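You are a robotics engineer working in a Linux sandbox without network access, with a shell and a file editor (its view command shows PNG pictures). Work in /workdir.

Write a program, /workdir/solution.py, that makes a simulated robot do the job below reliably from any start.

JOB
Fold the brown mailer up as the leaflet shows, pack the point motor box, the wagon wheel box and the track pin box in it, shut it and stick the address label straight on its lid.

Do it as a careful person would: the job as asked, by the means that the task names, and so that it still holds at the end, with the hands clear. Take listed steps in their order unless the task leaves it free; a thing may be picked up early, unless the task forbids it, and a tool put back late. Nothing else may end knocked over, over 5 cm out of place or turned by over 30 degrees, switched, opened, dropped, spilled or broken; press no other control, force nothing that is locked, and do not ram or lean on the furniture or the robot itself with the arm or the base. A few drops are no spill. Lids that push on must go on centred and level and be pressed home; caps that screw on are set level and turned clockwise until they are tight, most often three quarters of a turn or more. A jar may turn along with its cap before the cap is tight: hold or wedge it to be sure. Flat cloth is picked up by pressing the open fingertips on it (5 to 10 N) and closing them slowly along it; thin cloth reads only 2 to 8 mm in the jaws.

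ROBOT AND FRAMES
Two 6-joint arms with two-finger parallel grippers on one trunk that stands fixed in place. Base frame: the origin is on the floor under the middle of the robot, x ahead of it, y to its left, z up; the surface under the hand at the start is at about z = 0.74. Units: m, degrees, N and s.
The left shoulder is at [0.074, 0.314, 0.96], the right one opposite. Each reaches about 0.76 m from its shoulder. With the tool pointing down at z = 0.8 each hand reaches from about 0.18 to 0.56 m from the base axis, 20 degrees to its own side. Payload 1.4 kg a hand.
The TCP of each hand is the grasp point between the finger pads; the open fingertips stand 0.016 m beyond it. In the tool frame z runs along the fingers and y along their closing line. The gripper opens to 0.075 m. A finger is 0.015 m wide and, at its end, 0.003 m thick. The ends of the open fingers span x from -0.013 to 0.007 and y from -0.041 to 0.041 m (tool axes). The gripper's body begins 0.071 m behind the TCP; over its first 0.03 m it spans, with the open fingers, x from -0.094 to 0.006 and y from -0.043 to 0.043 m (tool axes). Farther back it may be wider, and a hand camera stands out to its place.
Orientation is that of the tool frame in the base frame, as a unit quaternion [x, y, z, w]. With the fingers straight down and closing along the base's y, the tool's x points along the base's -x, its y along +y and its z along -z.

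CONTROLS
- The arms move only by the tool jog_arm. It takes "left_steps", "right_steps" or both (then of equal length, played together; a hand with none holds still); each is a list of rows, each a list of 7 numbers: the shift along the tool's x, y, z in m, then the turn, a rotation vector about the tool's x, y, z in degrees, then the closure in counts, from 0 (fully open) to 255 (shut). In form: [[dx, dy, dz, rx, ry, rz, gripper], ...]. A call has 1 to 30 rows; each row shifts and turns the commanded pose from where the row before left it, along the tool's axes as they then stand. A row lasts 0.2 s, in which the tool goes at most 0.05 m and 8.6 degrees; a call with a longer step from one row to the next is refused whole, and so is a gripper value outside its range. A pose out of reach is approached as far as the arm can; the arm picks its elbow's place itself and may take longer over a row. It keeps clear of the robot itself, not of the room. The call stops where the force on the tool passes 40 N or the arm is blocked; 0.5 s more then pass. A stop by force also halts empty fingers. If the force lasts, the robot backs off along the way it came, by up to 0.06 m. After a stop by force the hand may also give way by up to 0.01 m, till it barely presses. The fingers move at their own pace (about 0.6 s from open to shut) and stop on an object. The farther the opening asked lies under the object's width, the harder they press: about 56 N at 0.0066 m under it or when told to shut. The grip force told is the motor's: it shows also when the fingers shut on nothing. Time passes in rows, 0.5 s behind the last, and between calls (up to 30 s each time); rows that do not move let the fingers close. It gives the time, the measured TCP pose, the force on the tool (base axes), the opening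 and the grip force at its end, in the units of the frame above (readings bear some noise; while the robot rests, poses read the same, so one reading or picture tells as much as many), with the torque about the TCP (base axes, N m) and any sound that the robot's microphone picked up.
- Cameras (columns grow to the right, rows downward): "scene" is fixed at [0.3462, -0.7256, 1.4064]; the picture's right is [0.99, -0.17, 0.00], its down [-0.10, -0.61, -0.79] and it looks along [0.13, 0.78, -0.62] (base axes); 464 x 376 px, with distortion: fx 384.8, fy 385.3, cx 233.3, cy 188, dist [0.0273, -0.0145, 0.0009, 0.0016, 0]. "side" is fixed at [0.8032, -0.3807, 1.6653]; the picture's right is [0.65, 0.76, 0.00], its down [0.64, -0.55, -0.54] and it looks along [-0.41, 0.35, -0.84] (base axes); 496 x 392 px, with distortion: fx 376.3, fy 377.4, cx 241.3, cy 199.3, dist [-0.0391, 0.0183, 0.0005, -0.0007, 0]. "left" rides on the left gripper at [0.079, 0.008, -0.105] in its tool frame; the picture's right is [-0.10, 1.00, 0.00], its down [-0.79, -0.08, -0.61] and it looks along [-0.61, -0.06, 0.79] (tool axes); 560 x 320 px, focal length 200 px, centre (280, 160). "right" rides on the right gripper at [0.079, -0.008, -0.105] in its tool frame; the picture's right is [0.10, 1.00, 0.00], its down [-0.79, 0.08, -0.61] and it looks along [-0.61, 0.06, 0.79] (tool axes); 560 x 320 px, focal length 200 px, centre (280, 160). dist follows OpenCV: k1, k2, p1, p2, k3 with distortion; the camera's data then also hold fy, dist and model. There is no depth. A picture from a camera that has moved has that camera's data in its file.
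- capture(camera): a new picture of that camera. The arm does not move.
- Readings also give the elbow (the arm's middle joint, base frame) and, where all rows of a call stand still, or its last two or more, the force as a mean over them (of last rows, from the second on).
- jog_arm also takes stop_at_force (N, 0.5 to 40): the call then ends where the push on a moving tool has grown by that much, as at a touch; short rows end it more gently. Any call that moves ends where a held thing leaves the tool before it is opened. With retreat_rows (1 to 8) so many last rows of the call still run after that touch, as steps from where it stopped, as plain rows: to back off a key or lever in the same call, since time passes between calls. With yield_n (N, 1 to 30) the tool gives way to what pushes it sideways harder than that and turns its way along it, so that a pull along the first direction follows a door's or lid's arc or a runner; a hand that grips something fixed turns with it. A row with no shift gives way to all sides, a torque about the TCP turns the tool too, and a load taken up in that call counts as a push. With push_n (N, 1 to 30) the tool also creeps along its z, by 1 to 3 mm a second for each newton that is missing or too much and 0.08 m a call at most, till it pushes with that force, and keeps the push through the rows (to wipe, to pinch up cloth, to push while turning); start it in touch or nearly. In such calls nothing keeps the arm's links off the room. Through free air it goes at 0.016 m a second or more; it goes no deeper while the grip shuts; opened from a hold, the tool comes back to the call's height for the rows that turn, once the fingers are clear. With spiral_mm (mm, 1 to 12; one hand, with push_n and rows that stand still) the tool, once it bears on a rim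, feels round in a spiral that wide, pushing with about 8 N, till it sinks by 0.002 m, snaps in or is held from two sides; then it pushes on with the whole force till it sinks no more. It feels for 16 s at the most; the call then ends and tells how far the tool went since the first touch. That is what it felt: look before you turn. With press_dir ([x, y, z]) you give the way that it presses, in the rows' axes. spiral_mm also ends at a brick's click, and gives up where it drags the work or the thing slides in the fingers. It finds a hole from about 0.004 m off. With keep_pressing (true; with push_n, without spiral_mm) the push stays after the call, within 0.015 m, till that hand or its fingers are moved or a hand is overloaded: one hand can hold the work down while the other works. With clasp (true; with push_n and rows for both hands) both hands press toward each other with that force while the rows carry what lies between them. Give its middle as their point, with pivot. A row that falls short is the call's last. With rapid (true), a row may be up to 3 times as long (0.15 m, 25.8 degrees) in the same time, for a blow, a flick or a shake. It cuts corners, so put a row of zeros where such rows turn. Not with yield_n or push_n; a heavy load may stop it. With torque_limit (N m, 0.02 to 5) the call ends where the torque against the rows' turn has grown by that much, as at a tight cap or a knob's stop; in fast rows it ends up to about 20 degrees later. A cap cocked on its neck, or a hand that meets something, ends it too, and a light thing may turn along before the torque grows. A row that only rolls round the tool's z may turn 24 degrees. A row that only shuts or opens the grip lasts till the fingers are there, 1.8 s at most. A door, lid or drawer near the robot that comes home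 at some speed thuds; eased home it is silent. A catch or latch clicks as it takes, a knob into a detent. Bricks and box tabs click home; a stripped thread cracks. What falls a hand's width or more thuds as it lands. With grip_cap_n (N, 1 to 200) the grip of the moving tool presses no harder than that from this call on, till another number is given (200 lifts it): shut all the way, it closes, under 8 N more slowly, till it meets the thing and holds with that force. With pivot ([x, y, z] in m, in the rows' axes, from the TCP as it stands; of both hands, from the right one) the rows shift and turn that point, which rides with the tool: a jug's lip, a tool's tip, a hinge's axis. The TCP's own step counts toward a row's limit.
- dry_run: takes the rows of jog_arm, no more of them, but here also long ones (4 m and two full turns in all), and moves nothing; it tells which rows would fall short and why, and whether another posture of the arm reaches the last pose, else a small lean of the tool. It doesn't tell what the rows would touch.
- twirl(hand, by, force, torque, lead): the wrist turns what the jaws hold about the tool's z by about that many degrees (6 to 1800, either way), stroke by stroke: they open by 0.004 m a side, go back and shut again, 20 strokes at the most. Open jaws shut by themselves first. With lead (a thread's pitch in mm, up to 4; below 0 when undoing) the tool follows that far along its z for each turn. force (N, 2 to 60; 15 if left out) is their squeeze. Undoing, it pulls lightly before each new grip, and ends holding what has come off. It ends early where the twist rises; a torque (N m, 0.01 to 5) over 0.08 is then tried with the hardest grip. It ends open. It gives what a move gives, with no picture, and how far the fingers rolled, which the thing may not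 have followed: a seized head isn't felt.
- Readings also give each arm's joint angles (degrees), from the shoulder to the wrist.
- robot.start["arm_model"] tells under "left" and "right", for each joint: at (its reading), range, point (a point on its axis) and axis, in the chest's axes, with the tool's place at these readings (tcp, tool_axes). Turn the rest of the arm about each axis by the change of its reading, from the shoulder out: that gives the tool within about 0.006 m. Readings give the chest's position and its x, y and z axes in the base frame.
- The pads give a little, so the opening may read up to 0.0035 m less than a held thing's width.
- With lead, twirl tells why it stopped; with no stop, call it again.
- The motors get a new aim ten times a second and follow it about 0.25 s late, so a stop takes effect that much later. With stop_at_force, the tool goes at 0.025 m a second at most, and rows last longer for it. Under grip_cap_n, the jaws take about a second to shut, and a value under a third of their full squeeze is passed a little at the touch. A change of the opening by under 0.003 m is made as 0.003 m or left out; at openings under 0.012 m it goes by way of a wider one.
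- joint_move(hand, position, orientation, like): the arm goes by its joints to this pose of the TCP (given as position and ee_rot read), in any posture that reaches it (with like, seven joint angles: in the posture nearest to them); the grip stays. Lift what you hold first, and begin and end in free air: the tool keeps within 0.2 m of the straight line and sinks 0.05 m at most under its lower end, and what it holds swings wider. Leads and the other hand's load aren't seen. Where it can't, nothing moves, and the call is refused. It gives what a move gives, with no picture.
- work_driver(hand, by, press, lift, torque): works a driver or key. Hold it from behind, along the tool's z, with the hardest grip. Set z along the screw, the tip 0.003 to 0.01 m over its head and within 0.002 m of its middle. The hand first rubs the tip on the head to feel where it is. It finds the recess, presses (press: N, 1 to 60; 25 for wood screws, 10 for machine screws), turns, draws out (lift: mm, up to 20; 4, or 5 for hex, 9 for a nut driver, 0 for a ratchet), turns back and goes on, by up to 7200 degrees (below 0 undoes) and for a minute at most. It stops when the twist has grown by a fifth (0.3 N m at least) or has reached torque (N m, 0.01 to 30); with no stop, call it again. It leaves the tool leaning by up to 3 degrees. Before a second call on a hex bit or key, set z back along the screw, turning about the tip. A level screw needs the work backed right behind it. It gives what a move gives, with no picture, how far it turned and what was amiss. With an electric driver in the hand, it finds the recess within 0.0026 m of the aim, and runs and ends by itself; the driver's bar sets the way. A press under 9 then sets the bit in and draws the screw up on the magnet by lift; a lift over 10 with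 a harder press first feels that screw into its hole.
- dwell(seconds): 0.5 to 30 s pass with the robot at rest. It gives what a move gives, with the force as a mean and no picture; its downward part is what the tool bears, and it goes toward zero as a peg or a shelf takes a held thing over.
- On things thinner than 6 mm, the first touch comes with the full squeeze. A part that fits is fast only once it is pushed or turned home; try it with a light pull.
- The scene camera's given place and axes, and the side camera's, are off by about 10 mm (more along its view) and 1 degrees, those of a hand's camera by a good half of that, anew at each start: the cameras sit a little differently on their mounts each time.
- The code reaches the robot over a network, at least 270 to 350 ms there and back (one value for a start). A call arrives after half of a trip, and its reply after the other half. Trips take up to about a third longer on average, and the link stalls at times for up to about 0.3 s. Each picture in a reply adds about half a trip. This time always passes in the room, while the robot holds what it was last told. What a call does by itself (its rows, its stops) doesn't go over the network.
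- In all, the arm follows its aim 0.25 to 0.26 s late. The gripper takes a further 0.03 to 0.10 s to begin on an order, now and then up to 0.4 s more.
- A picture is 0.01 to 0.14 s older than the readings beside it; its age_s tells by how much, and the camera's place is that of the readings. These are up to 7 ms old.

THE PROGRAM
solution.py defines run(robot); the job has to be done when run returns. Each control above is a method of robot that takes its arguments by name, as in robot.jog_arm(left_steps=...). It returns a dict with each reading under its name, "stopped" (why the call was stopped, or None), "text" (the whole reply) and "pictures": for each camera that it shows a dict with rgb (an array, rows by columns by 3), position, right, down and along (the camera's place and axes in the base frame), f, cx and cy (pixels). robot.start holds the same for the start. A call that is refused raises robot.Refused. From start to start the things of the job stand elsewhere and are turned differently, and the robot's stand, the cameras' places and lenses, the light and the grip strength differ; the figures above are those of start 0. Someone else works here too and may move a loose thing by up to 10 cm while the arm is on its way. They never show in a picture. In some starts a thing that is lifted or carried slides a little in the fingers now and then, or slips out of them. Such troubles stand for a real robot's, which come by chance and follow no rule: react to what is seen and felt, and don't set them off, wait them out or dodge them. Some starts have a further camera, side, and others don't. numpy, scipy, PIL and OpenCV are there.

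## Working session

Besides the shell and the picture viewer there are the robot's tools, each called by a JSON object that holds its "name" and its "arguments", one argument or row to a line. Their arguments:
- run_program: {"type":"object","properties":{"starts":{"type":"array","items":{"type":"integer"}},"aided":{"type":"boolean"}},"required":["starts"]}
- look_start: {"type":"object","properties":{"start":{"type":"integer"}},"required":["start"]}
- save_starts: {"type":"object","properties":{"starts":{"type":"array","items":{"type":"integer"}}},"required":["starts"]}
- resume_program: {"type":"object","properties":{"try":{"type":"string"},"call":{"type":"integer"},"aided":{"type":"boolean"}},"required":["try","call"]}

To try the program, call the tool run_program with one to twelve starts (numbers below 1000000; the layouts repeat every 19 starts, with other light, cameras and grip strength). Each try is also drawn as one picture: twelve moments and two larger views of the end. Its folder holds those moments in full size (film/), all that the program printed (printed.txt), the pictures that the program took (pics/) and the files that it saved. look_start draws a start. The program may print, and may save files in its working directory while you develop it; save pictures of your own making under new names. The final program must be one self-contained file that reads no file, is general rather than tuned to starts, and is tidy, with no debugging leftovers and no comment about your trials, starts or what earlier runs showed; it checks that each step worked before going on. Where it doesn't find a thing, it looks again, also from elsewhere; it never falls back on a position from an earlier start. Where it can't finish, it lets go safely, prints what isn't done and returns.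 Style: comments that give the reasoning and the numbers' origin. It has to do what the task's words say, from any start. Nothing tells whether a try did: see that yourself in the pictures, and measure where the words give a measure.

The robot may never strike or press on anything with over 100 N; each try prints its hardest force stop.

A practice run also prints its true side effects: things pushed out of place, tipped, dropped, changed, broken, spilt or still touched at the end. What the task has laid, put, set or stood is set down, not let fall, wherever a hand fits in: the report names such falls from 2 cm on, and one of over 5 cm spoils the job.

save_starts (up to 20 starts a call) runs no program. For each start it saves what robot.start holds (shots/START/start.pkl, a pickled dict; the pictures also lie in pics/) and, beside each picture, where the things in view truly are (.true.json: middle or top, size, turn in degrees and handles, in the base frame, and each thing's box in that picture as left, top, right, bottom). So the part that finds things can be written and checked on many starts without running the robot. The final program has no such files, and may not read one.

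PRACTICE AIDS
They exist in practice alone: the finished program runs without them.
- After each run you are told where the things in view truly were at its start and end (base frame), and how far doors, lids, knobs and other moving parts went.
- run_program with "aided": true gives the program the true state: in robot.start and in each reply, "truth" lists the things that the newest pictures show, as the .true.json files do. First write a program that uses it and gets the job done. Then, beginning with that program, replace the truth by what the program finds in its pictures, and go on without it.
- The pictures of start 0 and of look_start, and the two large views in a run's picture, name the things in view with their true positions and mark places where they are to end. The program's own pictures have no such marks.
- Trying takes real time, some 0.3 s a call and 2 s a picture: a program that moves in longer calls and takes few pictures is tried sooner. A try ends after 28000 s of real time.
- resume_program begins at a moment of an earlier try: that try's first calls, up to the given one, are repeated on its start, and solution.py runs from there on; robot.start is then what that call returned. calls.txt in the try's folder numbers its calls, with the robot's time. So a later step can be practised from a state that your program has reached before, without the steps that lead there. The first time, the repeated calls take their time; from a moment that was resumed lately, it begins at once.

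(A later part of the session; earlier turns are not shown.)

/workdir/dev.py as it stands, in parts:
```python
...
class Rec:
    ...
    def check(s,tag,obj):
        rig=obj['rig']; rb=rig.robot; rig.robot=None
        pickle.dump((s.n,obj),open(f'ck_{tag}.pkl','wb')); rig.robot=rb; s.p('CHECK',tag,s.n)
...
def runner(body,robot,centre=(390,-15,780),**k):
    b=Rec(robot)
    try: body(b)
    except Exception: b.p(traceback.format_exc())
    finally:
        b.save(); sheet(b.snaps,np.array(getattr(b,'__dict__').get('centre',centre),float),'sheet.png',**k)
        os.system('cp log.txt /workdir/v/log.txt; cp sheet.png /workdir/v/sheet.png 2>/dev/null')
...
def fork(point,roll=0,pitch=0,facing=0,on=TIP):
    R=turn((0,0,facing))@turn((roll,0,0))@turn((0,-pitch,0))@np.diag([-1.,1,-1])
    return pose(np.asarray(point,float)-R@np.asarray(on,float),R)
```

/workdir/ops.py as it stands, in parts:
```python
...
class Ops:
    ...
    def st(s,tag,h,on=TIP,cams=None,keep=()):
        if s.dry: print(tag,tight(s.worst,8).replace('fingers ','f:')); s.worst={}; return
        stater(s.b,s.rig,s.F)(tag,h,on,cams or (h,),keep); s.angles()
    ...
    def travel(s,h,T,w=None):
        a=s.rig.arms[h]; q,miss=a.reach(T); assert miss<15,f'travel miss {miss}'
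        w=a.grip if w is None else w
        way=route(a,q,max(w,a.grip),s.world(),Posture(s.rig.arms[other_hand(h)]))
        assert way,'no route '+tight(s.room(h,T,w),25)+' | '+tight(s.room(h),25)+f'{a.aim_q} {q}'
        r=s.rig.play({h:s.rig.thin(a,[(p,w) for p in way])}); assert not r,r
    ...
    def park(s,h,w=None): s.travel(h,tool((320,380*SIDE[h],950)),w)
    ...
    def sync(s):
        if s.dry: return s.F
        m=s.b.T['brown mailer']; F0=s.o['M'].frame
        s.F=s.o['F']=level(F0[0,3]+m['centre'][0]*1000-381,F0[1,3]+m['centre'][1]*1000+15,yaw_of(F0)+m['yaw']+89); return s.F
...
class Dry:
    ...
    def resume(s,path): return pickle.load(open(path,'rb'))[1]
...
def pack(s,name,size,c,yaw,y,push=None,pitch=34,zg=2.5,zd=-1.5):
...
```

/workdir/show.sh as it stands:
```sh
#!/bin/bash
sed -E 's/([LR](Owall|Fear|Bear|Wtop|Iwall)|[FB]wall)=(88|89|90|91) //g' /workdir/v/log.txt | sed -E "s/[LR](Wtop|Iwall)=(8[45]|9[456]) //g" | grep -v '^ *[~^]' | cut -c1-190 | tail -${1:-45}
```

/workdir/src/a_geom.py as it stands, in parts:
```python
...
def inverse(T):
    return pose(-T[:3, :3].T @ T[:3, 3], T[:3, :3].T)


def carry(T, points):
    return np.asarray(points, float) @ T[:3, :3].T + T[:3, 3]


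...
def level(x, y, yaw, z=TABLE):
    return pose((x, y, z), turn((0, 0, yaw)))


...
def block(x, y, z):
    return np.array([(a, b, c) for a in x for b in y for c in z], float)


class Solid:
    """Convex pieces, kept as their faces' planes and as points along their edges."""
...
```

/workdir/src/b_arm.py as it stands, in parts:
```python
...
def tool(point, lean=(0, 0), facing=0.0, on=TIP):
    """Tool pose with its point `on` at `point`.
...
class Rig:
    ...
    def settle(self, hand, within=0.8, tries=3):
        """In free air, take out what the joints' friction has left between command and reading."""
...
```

View /workdir/v/sheet.png

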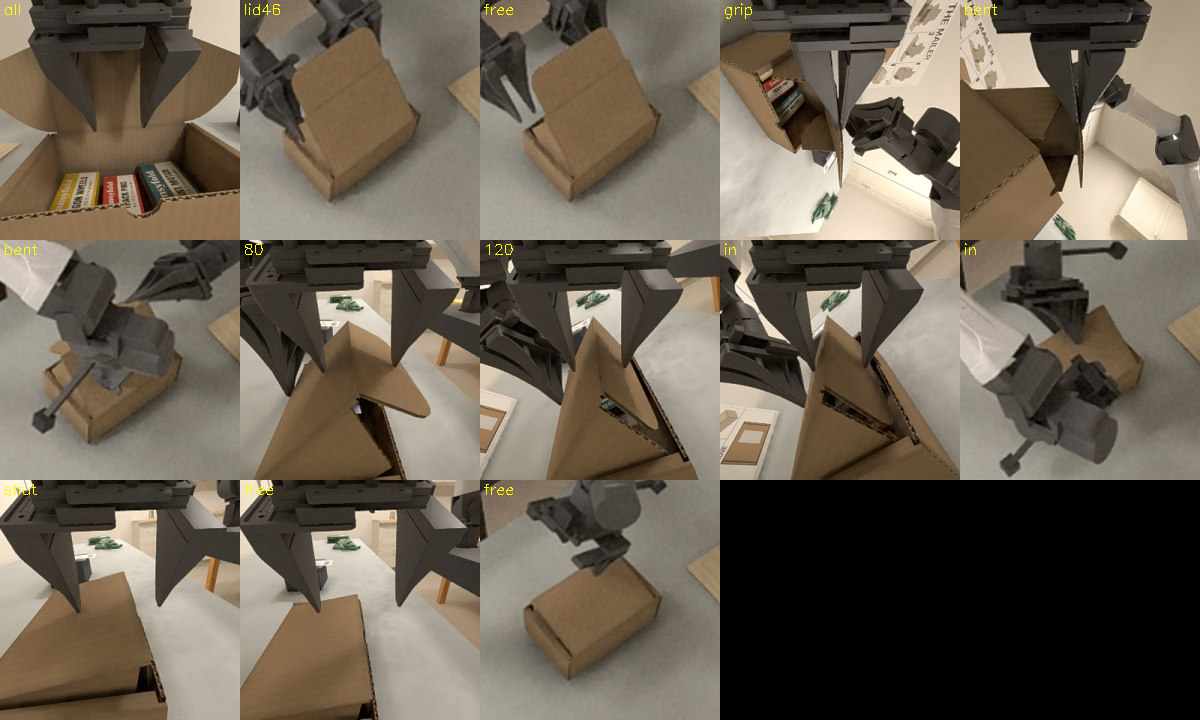

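```bash
cd /workdir
cat > solution.py <<'E'
import sys; sys.path.insert(0,'/workdir')
from ops import *
def body(b):
    o=b.resume('/workdir/runs/067_start0/ck_shut.pkl'); s=Ops(b,o); rig=s.rig; h='left'
    P=lambda z:s.F@tool((-38,0,z),(12,-12))
    s.travel(h,P(105),0); rig.settle(h)
    for z in (84,80,77,74,71,68):
        rig.go(h,P(z),speed=30); s.st(f'z{z}',h)
        if rig.arms[h].force[2]>20: break
    rig.go(h,P(110)); s.st('free',h,keep=(h,)); s.park(h); s.st('end',h,cams=('side',),keep=('side',)); s.sync(); b.check('closed',o)
    h='right'; L=level(503,-368,-7,815); s.things['feeder']=(Solid([block((-16,102),(-60,60),(-75,0))]),L)
    for T in (L@fork((-30,0,25),0,20,0),L@fork((-55,0,5),0,60,0),L@fork((-25,20,10),0,40,-70)):
        s.travel(h,T,75); s.st('look',h,keep=(h,))
    s.park(h)
def run(robot): runner(body,robot,centre=(475,-10,820),size=400,span=300,cols=3)
if __name__=='__main__': body(Dry())
E
python3 solution.py | tail -4
```

```text
end 
look 
look 
look f:feeder=7
```

{"name": "resume_program", "arguments": {
  "try": "067_start0",
  "call": 698,
  "aided": true
}}

```text
start 0: the program ran to its end; ended at 1044 s after 21 calls; force stops 0; side effects: none; picture: runs/068_start0/film.png
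truly, at the start (base frame, m): brown mailer middle [0.381, -0.015, 0.741], turned -89.0 degrees; point motor box middle [0.573, 0.393, 0.754], turned -5.0 degrees; brown mailer inside top [0.385, -0.015, 0.743], turned -89.0 degrees; wagon wheel box middle [0.565, 0.311, 0.754], turned -5.0 degrees; track pin box middle [0.557, 0.229, 0.754], turned -5.0 degrees; address label middle [0.507, -0.368, 0.815], turned -97.0 degrees; brown mailer right front ear middle [0.291, -0.131, 0.741], turned to -0.0 degrees (shut 90.0, open 0.0); brown mailer front wall middle [0.288, -0.016, 0.741], turned to 0.0 degrees (shut 90.0, open 0.0); brown mailer right outer wall middle [0.382, -0.145, 0.741], turned to -0.0 degrees (shut 90.0, open 0.0); brown mailer right wall top middle [0.383, -0.185, 0.741], turned to 0.0 degrees (shut 90.0, open 0.0); brown mailer right inner wall middle [0.383, -0.224, 0.741], turned to 0.0 degrees (shut 90.0, open 0.0); brown mailer right back ear middle [0.474, -0.13, 0.741], turned to 0.0 degrees (shut 90.0, open 0.0); brown mailer back wall middle [0.474, -0.014, 0.741], turned to -0.0 degrees (shut 90.0, open 0.0); brown mailer left front ear middle [0.288, 0.099, 0.741], turned to -0.0 degrees (shut 90.0, open 0.0); brown mailer left outer wall middle [0.38, 0.115, 0.741], turned to -0.0 degrees (shut 90.0, open 0.0); brown mailer left back ear middle [0.472, 0.101, 0.741], turned to 0.0 degrees (shut 90.0, open 0.0)
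truly, at the end (base frame, m): track pin box middle [0.479, 0.006, 0.751], turned -6.0 degrees; address label middle [0.507, -0.368, 0.815], turned -97.0 degrees; label feeder middle [0.55, -0.373, 0.777], turned -97.0 degrees; order board middle [0.566, 0.312, 0.743], turned -5.0 degrees; brown mailer right wall top middle [0.468, -0.096, 0.814], turned to 94.7 degrees (shut 90.0, open 0.0); brown mailer right lid wing middle [0.466, -0.088, 0.796], turned to 89.0 degrees (shut 90.0, open 0.0); brown mailer right outer wall middle [0.468, -0.099, 0.778], turned to 89.6 degrees (shut 90.0, open 0.0); brown mailer right inner wall middle [0.468, -0.092, 0.778], turned to 84.8 degrees (shut 90.0, open 0.0); brown mailer left wall top middle [0.478, 0.084, 0.814], turned to 94.7 degrees (shut 90.0, open 0.0); brown mailer left lid wing middle [0.476, 0.076, 0.796], turned to 89.0 degrees (shut 90.0, open 0.0); brown mailer left outer wall middle [0.479, 0.087, 0.778], turned to 89.6 degrees (shut 90.0, open 0.0); brown mailer left inner wall middle [0.478, 0.08, 0.778], turned to 84.7 degrees (shut 90.0, open 0.0); brown mailer tuck flap middle [0.42, -0.003, 0.798], turned to 97.6 degrees (shut 90.0, open 0.0); brown mailer lid middle [0.475, -0.006, 0.823], turned to 80.7 degrees (shut 90.0, open 0.0); brown mailer front wall middle [0.416, -0.003, 0.778], turned to 89.2 degrees (shut 90.0, open 0.0)
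truly, parts that move: brown mailer right front ear turns from 90 (shut) to 0 (open) degrees: -0 at the start, -0 to -0 on the way, -0 at the end; brown mailer front wall turns from 90 (shut) to 0 (open) degrees: 0 at the start, 0 to 89.6 on the way, 89.2 at the end; brown mailer right outer wall turns from 90 (shut) to 0 (open) degrees: -0 at the start, -0 to 89.6 on the way, 89.6 at the end; brown mailer right wall top turns from 90 (shut) to 0 (open) degrees: 0 at the start, 0 to 95.7 on the way, 94.7 at the end; brown mailer right inner wall turns from 90 (shut) to 0 (open) degrees: 0 at the start, 0 to 91.1 on the way, 84.8 at the end; brown mailer right back ear turns from 90 (shut) to 0 (open) degrees: 0 at the start, 0 to 89.5 on the way, 89.5 at the end; brown mailer back wall turns from 90 (shut) to 0 (open) degrees: -0 at the start, -0 to 91 on the way, 90.5 at the end; brown mailer left front ear turns from 90 (shut) to 0 (open) degrees: -0 at the start, -0 to 89.6 on the way, 89.5 at the end
```

```bash
cd /workdir; ./show.sh 70 | cut -c1-150 | grep -v '^    x'
```

```text
[702] z84 [-39.8  -0.3  91.1] [ 0.   1.5 12.5] w0 lid=81 Tflap=98 LLwing=89 RLwing=89 M=[473, -6, 741],-3,t0
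[704] z80 [-39.9  -0.4  89.9] [-0.9  2.3 18.5] w0 lid=81 Tflap=98 LLwing=89 RLwing=89 M=[473, -6, 741],-3,t0
[706] z77 [-40.1  -0.2  89.2] [-2.1  3.7 19.4] w0 lid=81 Tflap=98 LLwing=89 RLwing=89 M=[473, -6, 741],-3,t0
[708] z74 [-40.2  -0.4  88.6] [-1.1  4.6 25.2] w0 lid=81 Tflap=98 LLwing=89 RLwing=89 M=[473, -6, 741],-3,t0
[710] free [-38.6  -0.7 106. ] [ 0.1  1.2 -0.8] w0 lid=81 Tflap=98 LLwing=89 RLwing=89 M=[473, -6, 741],-3,t0
[712] end [-178.8  376.6  209. ] [1.8 0.5 0.7] w0 LLwing=89 RLwing=89 M=[473, -6, 741],-3,t0
CHECK closed 712
[714] look [  28.9 -354.2  104.3] [-1.   0.4 -0.1] w75 lid=81 Tflap=98 RLwing=89 M=[473, -6, 741],-3,t0
[716] look [   2.7 -351.6   82.2] [0.9 0.  1.5] w75 lid=81 Tflap=98 RLwing=89 M=[473, -6, 741],-3,t0
[718] look [  32.9 -334.    88.1] [-1.9  0.9  0. ] w75 lid=81 Tflap=98 RLwing=89 M=[473, -6, 741],-3,t0
```

View /workdir/v/sheet.png

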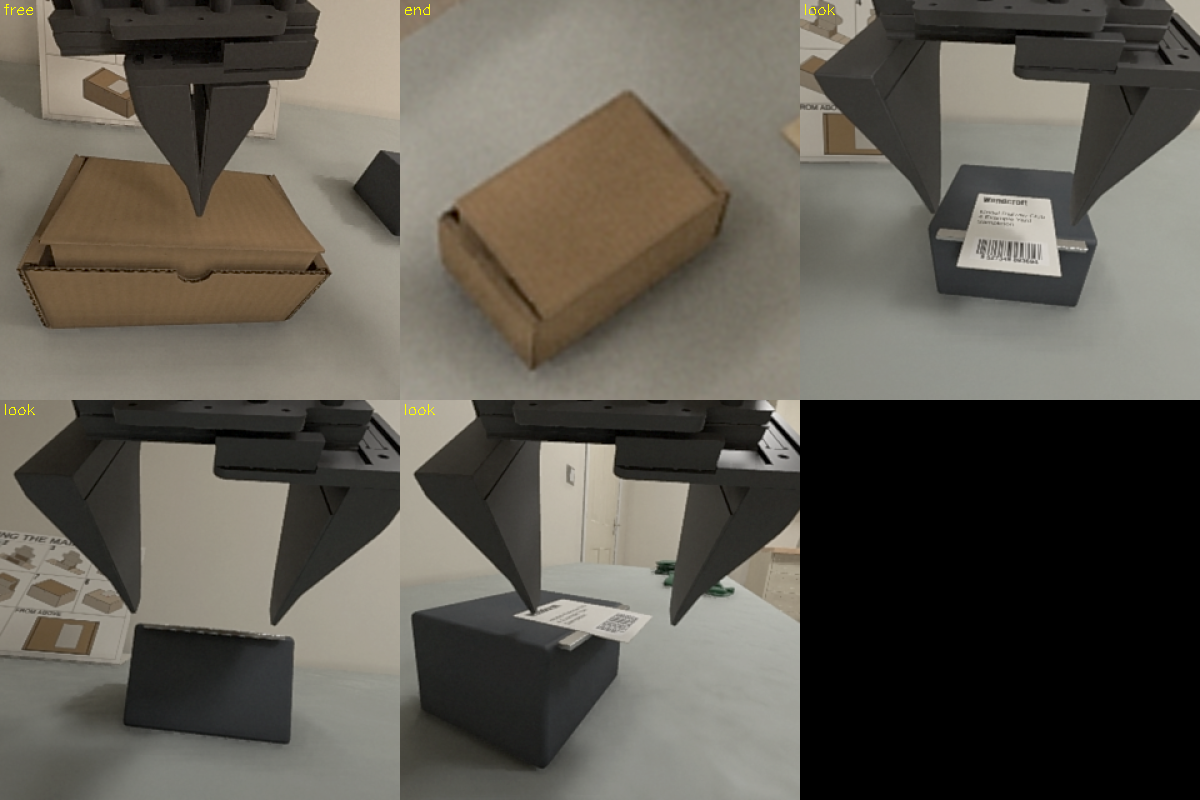

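```bash
cd /workdir; cat > t15.py <<'E'
from ops import *
for r in ('066','067','068'):
  L=pickle.load(open(f'runs/{r}_start0/log.pkl','rb'))
  for name in ('point motor box','wagon wheel box','track pin box'):
    last=None; out=[]
    for i,(n,k,rep) in enumerate(L):
        T={t['name']:t for t in rep.get('truth',[])} if n=='capture' else {}
        if name in T and 'brown mailer' in T:
            m=T['brown mailer']; t=T[name]; F=level(m['centre'][0]*1000,m['centre'][1]*1000,m['yaw']+90)
            o=np.r_[np.round(carry(inverse(F),np.array(t['centre'])*1000))[:2],t['yaw']-m['yaw']-90].astype(int)
            if (last is None or abs(o-last).max()>1) and abs(o[1])<100: out.append(f'{i}:{o}'); last=o
    print(r,name[:5],' '.join(out))
for n,k,rep in L[:4]:
    for t in rep.get('truth',[]):
        if 'wing' in t['name'] or 'tuck' in t['name'] or t['name'].endswith('lid'): print({a:b for a,b in t.items() if a in('name','centre','pivot','now','handles')})
    if 'truth' in rep and n=='capture': break
E
python3 t15.py
```

```text
066 point 17:[  5 -54  -3]
066 wagon 9:[10 55 -9]
066 track 22:[ 9  3 -3]
067 point 34:[ 7 -8 -1] 39:[  9 -30   4] 63:[ 10 -48   5] 152:[  8 -48   4]
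067 wagon 58:[ 7 32  0] 63:[11 58 -5] 88:[12 60 -4] 117:[10 59 -3] 152:[15 61  0]
067 track 85:[ 6 12  1] 88:[ 5  9 -1] 152:[ 6 11 -3] 202:[ 4 12 -3]
068 point 4:[  8 -48   4]
068 wagon 4:[15 62  0]
068 track 
{'name': 'brown mailer lid', 'centre': [0.474, -0.006, 0.823], 'pivot': [0.528, -0.009, 0.814], 'now': 80.2}
{'name': 'brown mailer tuck flap', 'centre': [0.42, -0.003, 0.798], 'handles': [[0.419, -0.003, 0.773]], 'pivot': [0.42, -0.003, 0.831], 'now': 98.2}
{'name': 'brown mailer left lid wing', 'centre': [0.475, 0.077, 0.796], 'handles': [[0.461, 0.078, 0.769]], 'pivot': [0.481, 0.076, 0.823], 'now': 89.0}
{'name': 'brown mailer right lid wing', 'centre': [0.465, -0.088, 0.796], 'handles': [[0.451, -0.088, 0.769]], 'pivot': [0.471, -0.088, 0.823], 'now': 89.0}
{'name': 'brown mailer lid', 'centre': [0.474, -0.006, 0.823], 'pivot': [0.528, -0.009, 0.814], 'now': 80.2}
{'name': 'brown mailer tuck flap', 'centre': [0.42, -0.003, 0.798], 'handles': [[0.419, -0.003, 0.773]], 'pivot': [0.42, -0.003, 0.831], 'now': 98.2}
{'name': 'brown mailer left lid wing', 'centre': [0.475, 0.077, 0.796], 'handles': [[0.461, 0.078, 0.769]], 'pivot': [0.481, 0.076, 0.823], 'now': 89.0}
{'name': 'brown mailer right lid wing', 'centre': [0.465, -0.088, 0.796], 'handles': [[0.451, -0.088, 0.769]], 'pivot': [0.471, -0.088, 0.823], 'now': 89.0}
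{'name': 'brown mailer lid', 'centre': [0.474, -0.006, 0.823], 'pivot': [0.528, -0.009, 0.814], 'now': 80.2}
{'name': 'brown mailer tuck flap', 'centre': [0.42, -0.003, 0.798], 'handles': [[0.419, -0.003, 0.773]], 'pivot': [0.42, -0.003, 0.831], 'now': 98.2}
{'name': 'brown mailer left lid wing', 'centre': [0.475, 0.077, 0.796], 'handles': [[0.461, 0.078, 0.769]], 'pivot': [0.481, 0.076, 0.823], 'now': 89.0}
{'name': 'brown mailer right lid wing', 'centre': [0.465, -0.088, 0.796], 'handles': [[0.451, -0.088, 0.769]], 'pivot': [0.471, -0.088, 0.823], 'now': 89.0}
{'name': 'brown mailer lid', 'centre': [0.474, -0.006, 0.822], 'pivot': [0.528, -0.009, 0.814], 'now': 80.6}
{'name': 'brown mailer tuck flap', 'centre': [0.42, -0.003, 0.797], 'handles': [[0.419, -0.003, 0.772]], 'pivot': [0.42, -0.003, 0.83], 'now': 97.8}
{'name': 'brown mailer left lid wing', 'centre': [0.475, 0.077, 0.796], 'handles': [[0.461, 0.078, 0.768]], 'pivot': [0.48, 0.076, 0.822], 'now': 89.0}
{'name': 'brown mailer right lid wing', 'centre': [0.466, -0.088, 0.795], 'handles': [[0.451, -0.088, 0.768]], 'pivot': [0.471, -0.088, 0.822], 'now': 89.0}
```

```bash
cd /workdir; ls; wc -l src/*.py ops.py dev.py
```

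```text
__pycache__
cal0.pkl
dev.py
exp_front.py
fing.py
flat.py
kin.py
lay.py
ops.py
pics
runs
shots
show.sh
solution.py
src
start0
t1.py
t10.py
t11.py
t12.py
t13.py
t14.py
t15.py
t2.py
t3.py
t4.py
t5.py
t6.py
t7.py
t8.py
t9.py
tools.py
v
  187 src/a_geom.py
  296 src/b_arm.py
   54 src/c_mailer.py
  247 src/d_see.py
  103 src/e_room.py
  326 ops.py
   98 dev.py
 1311 total
```

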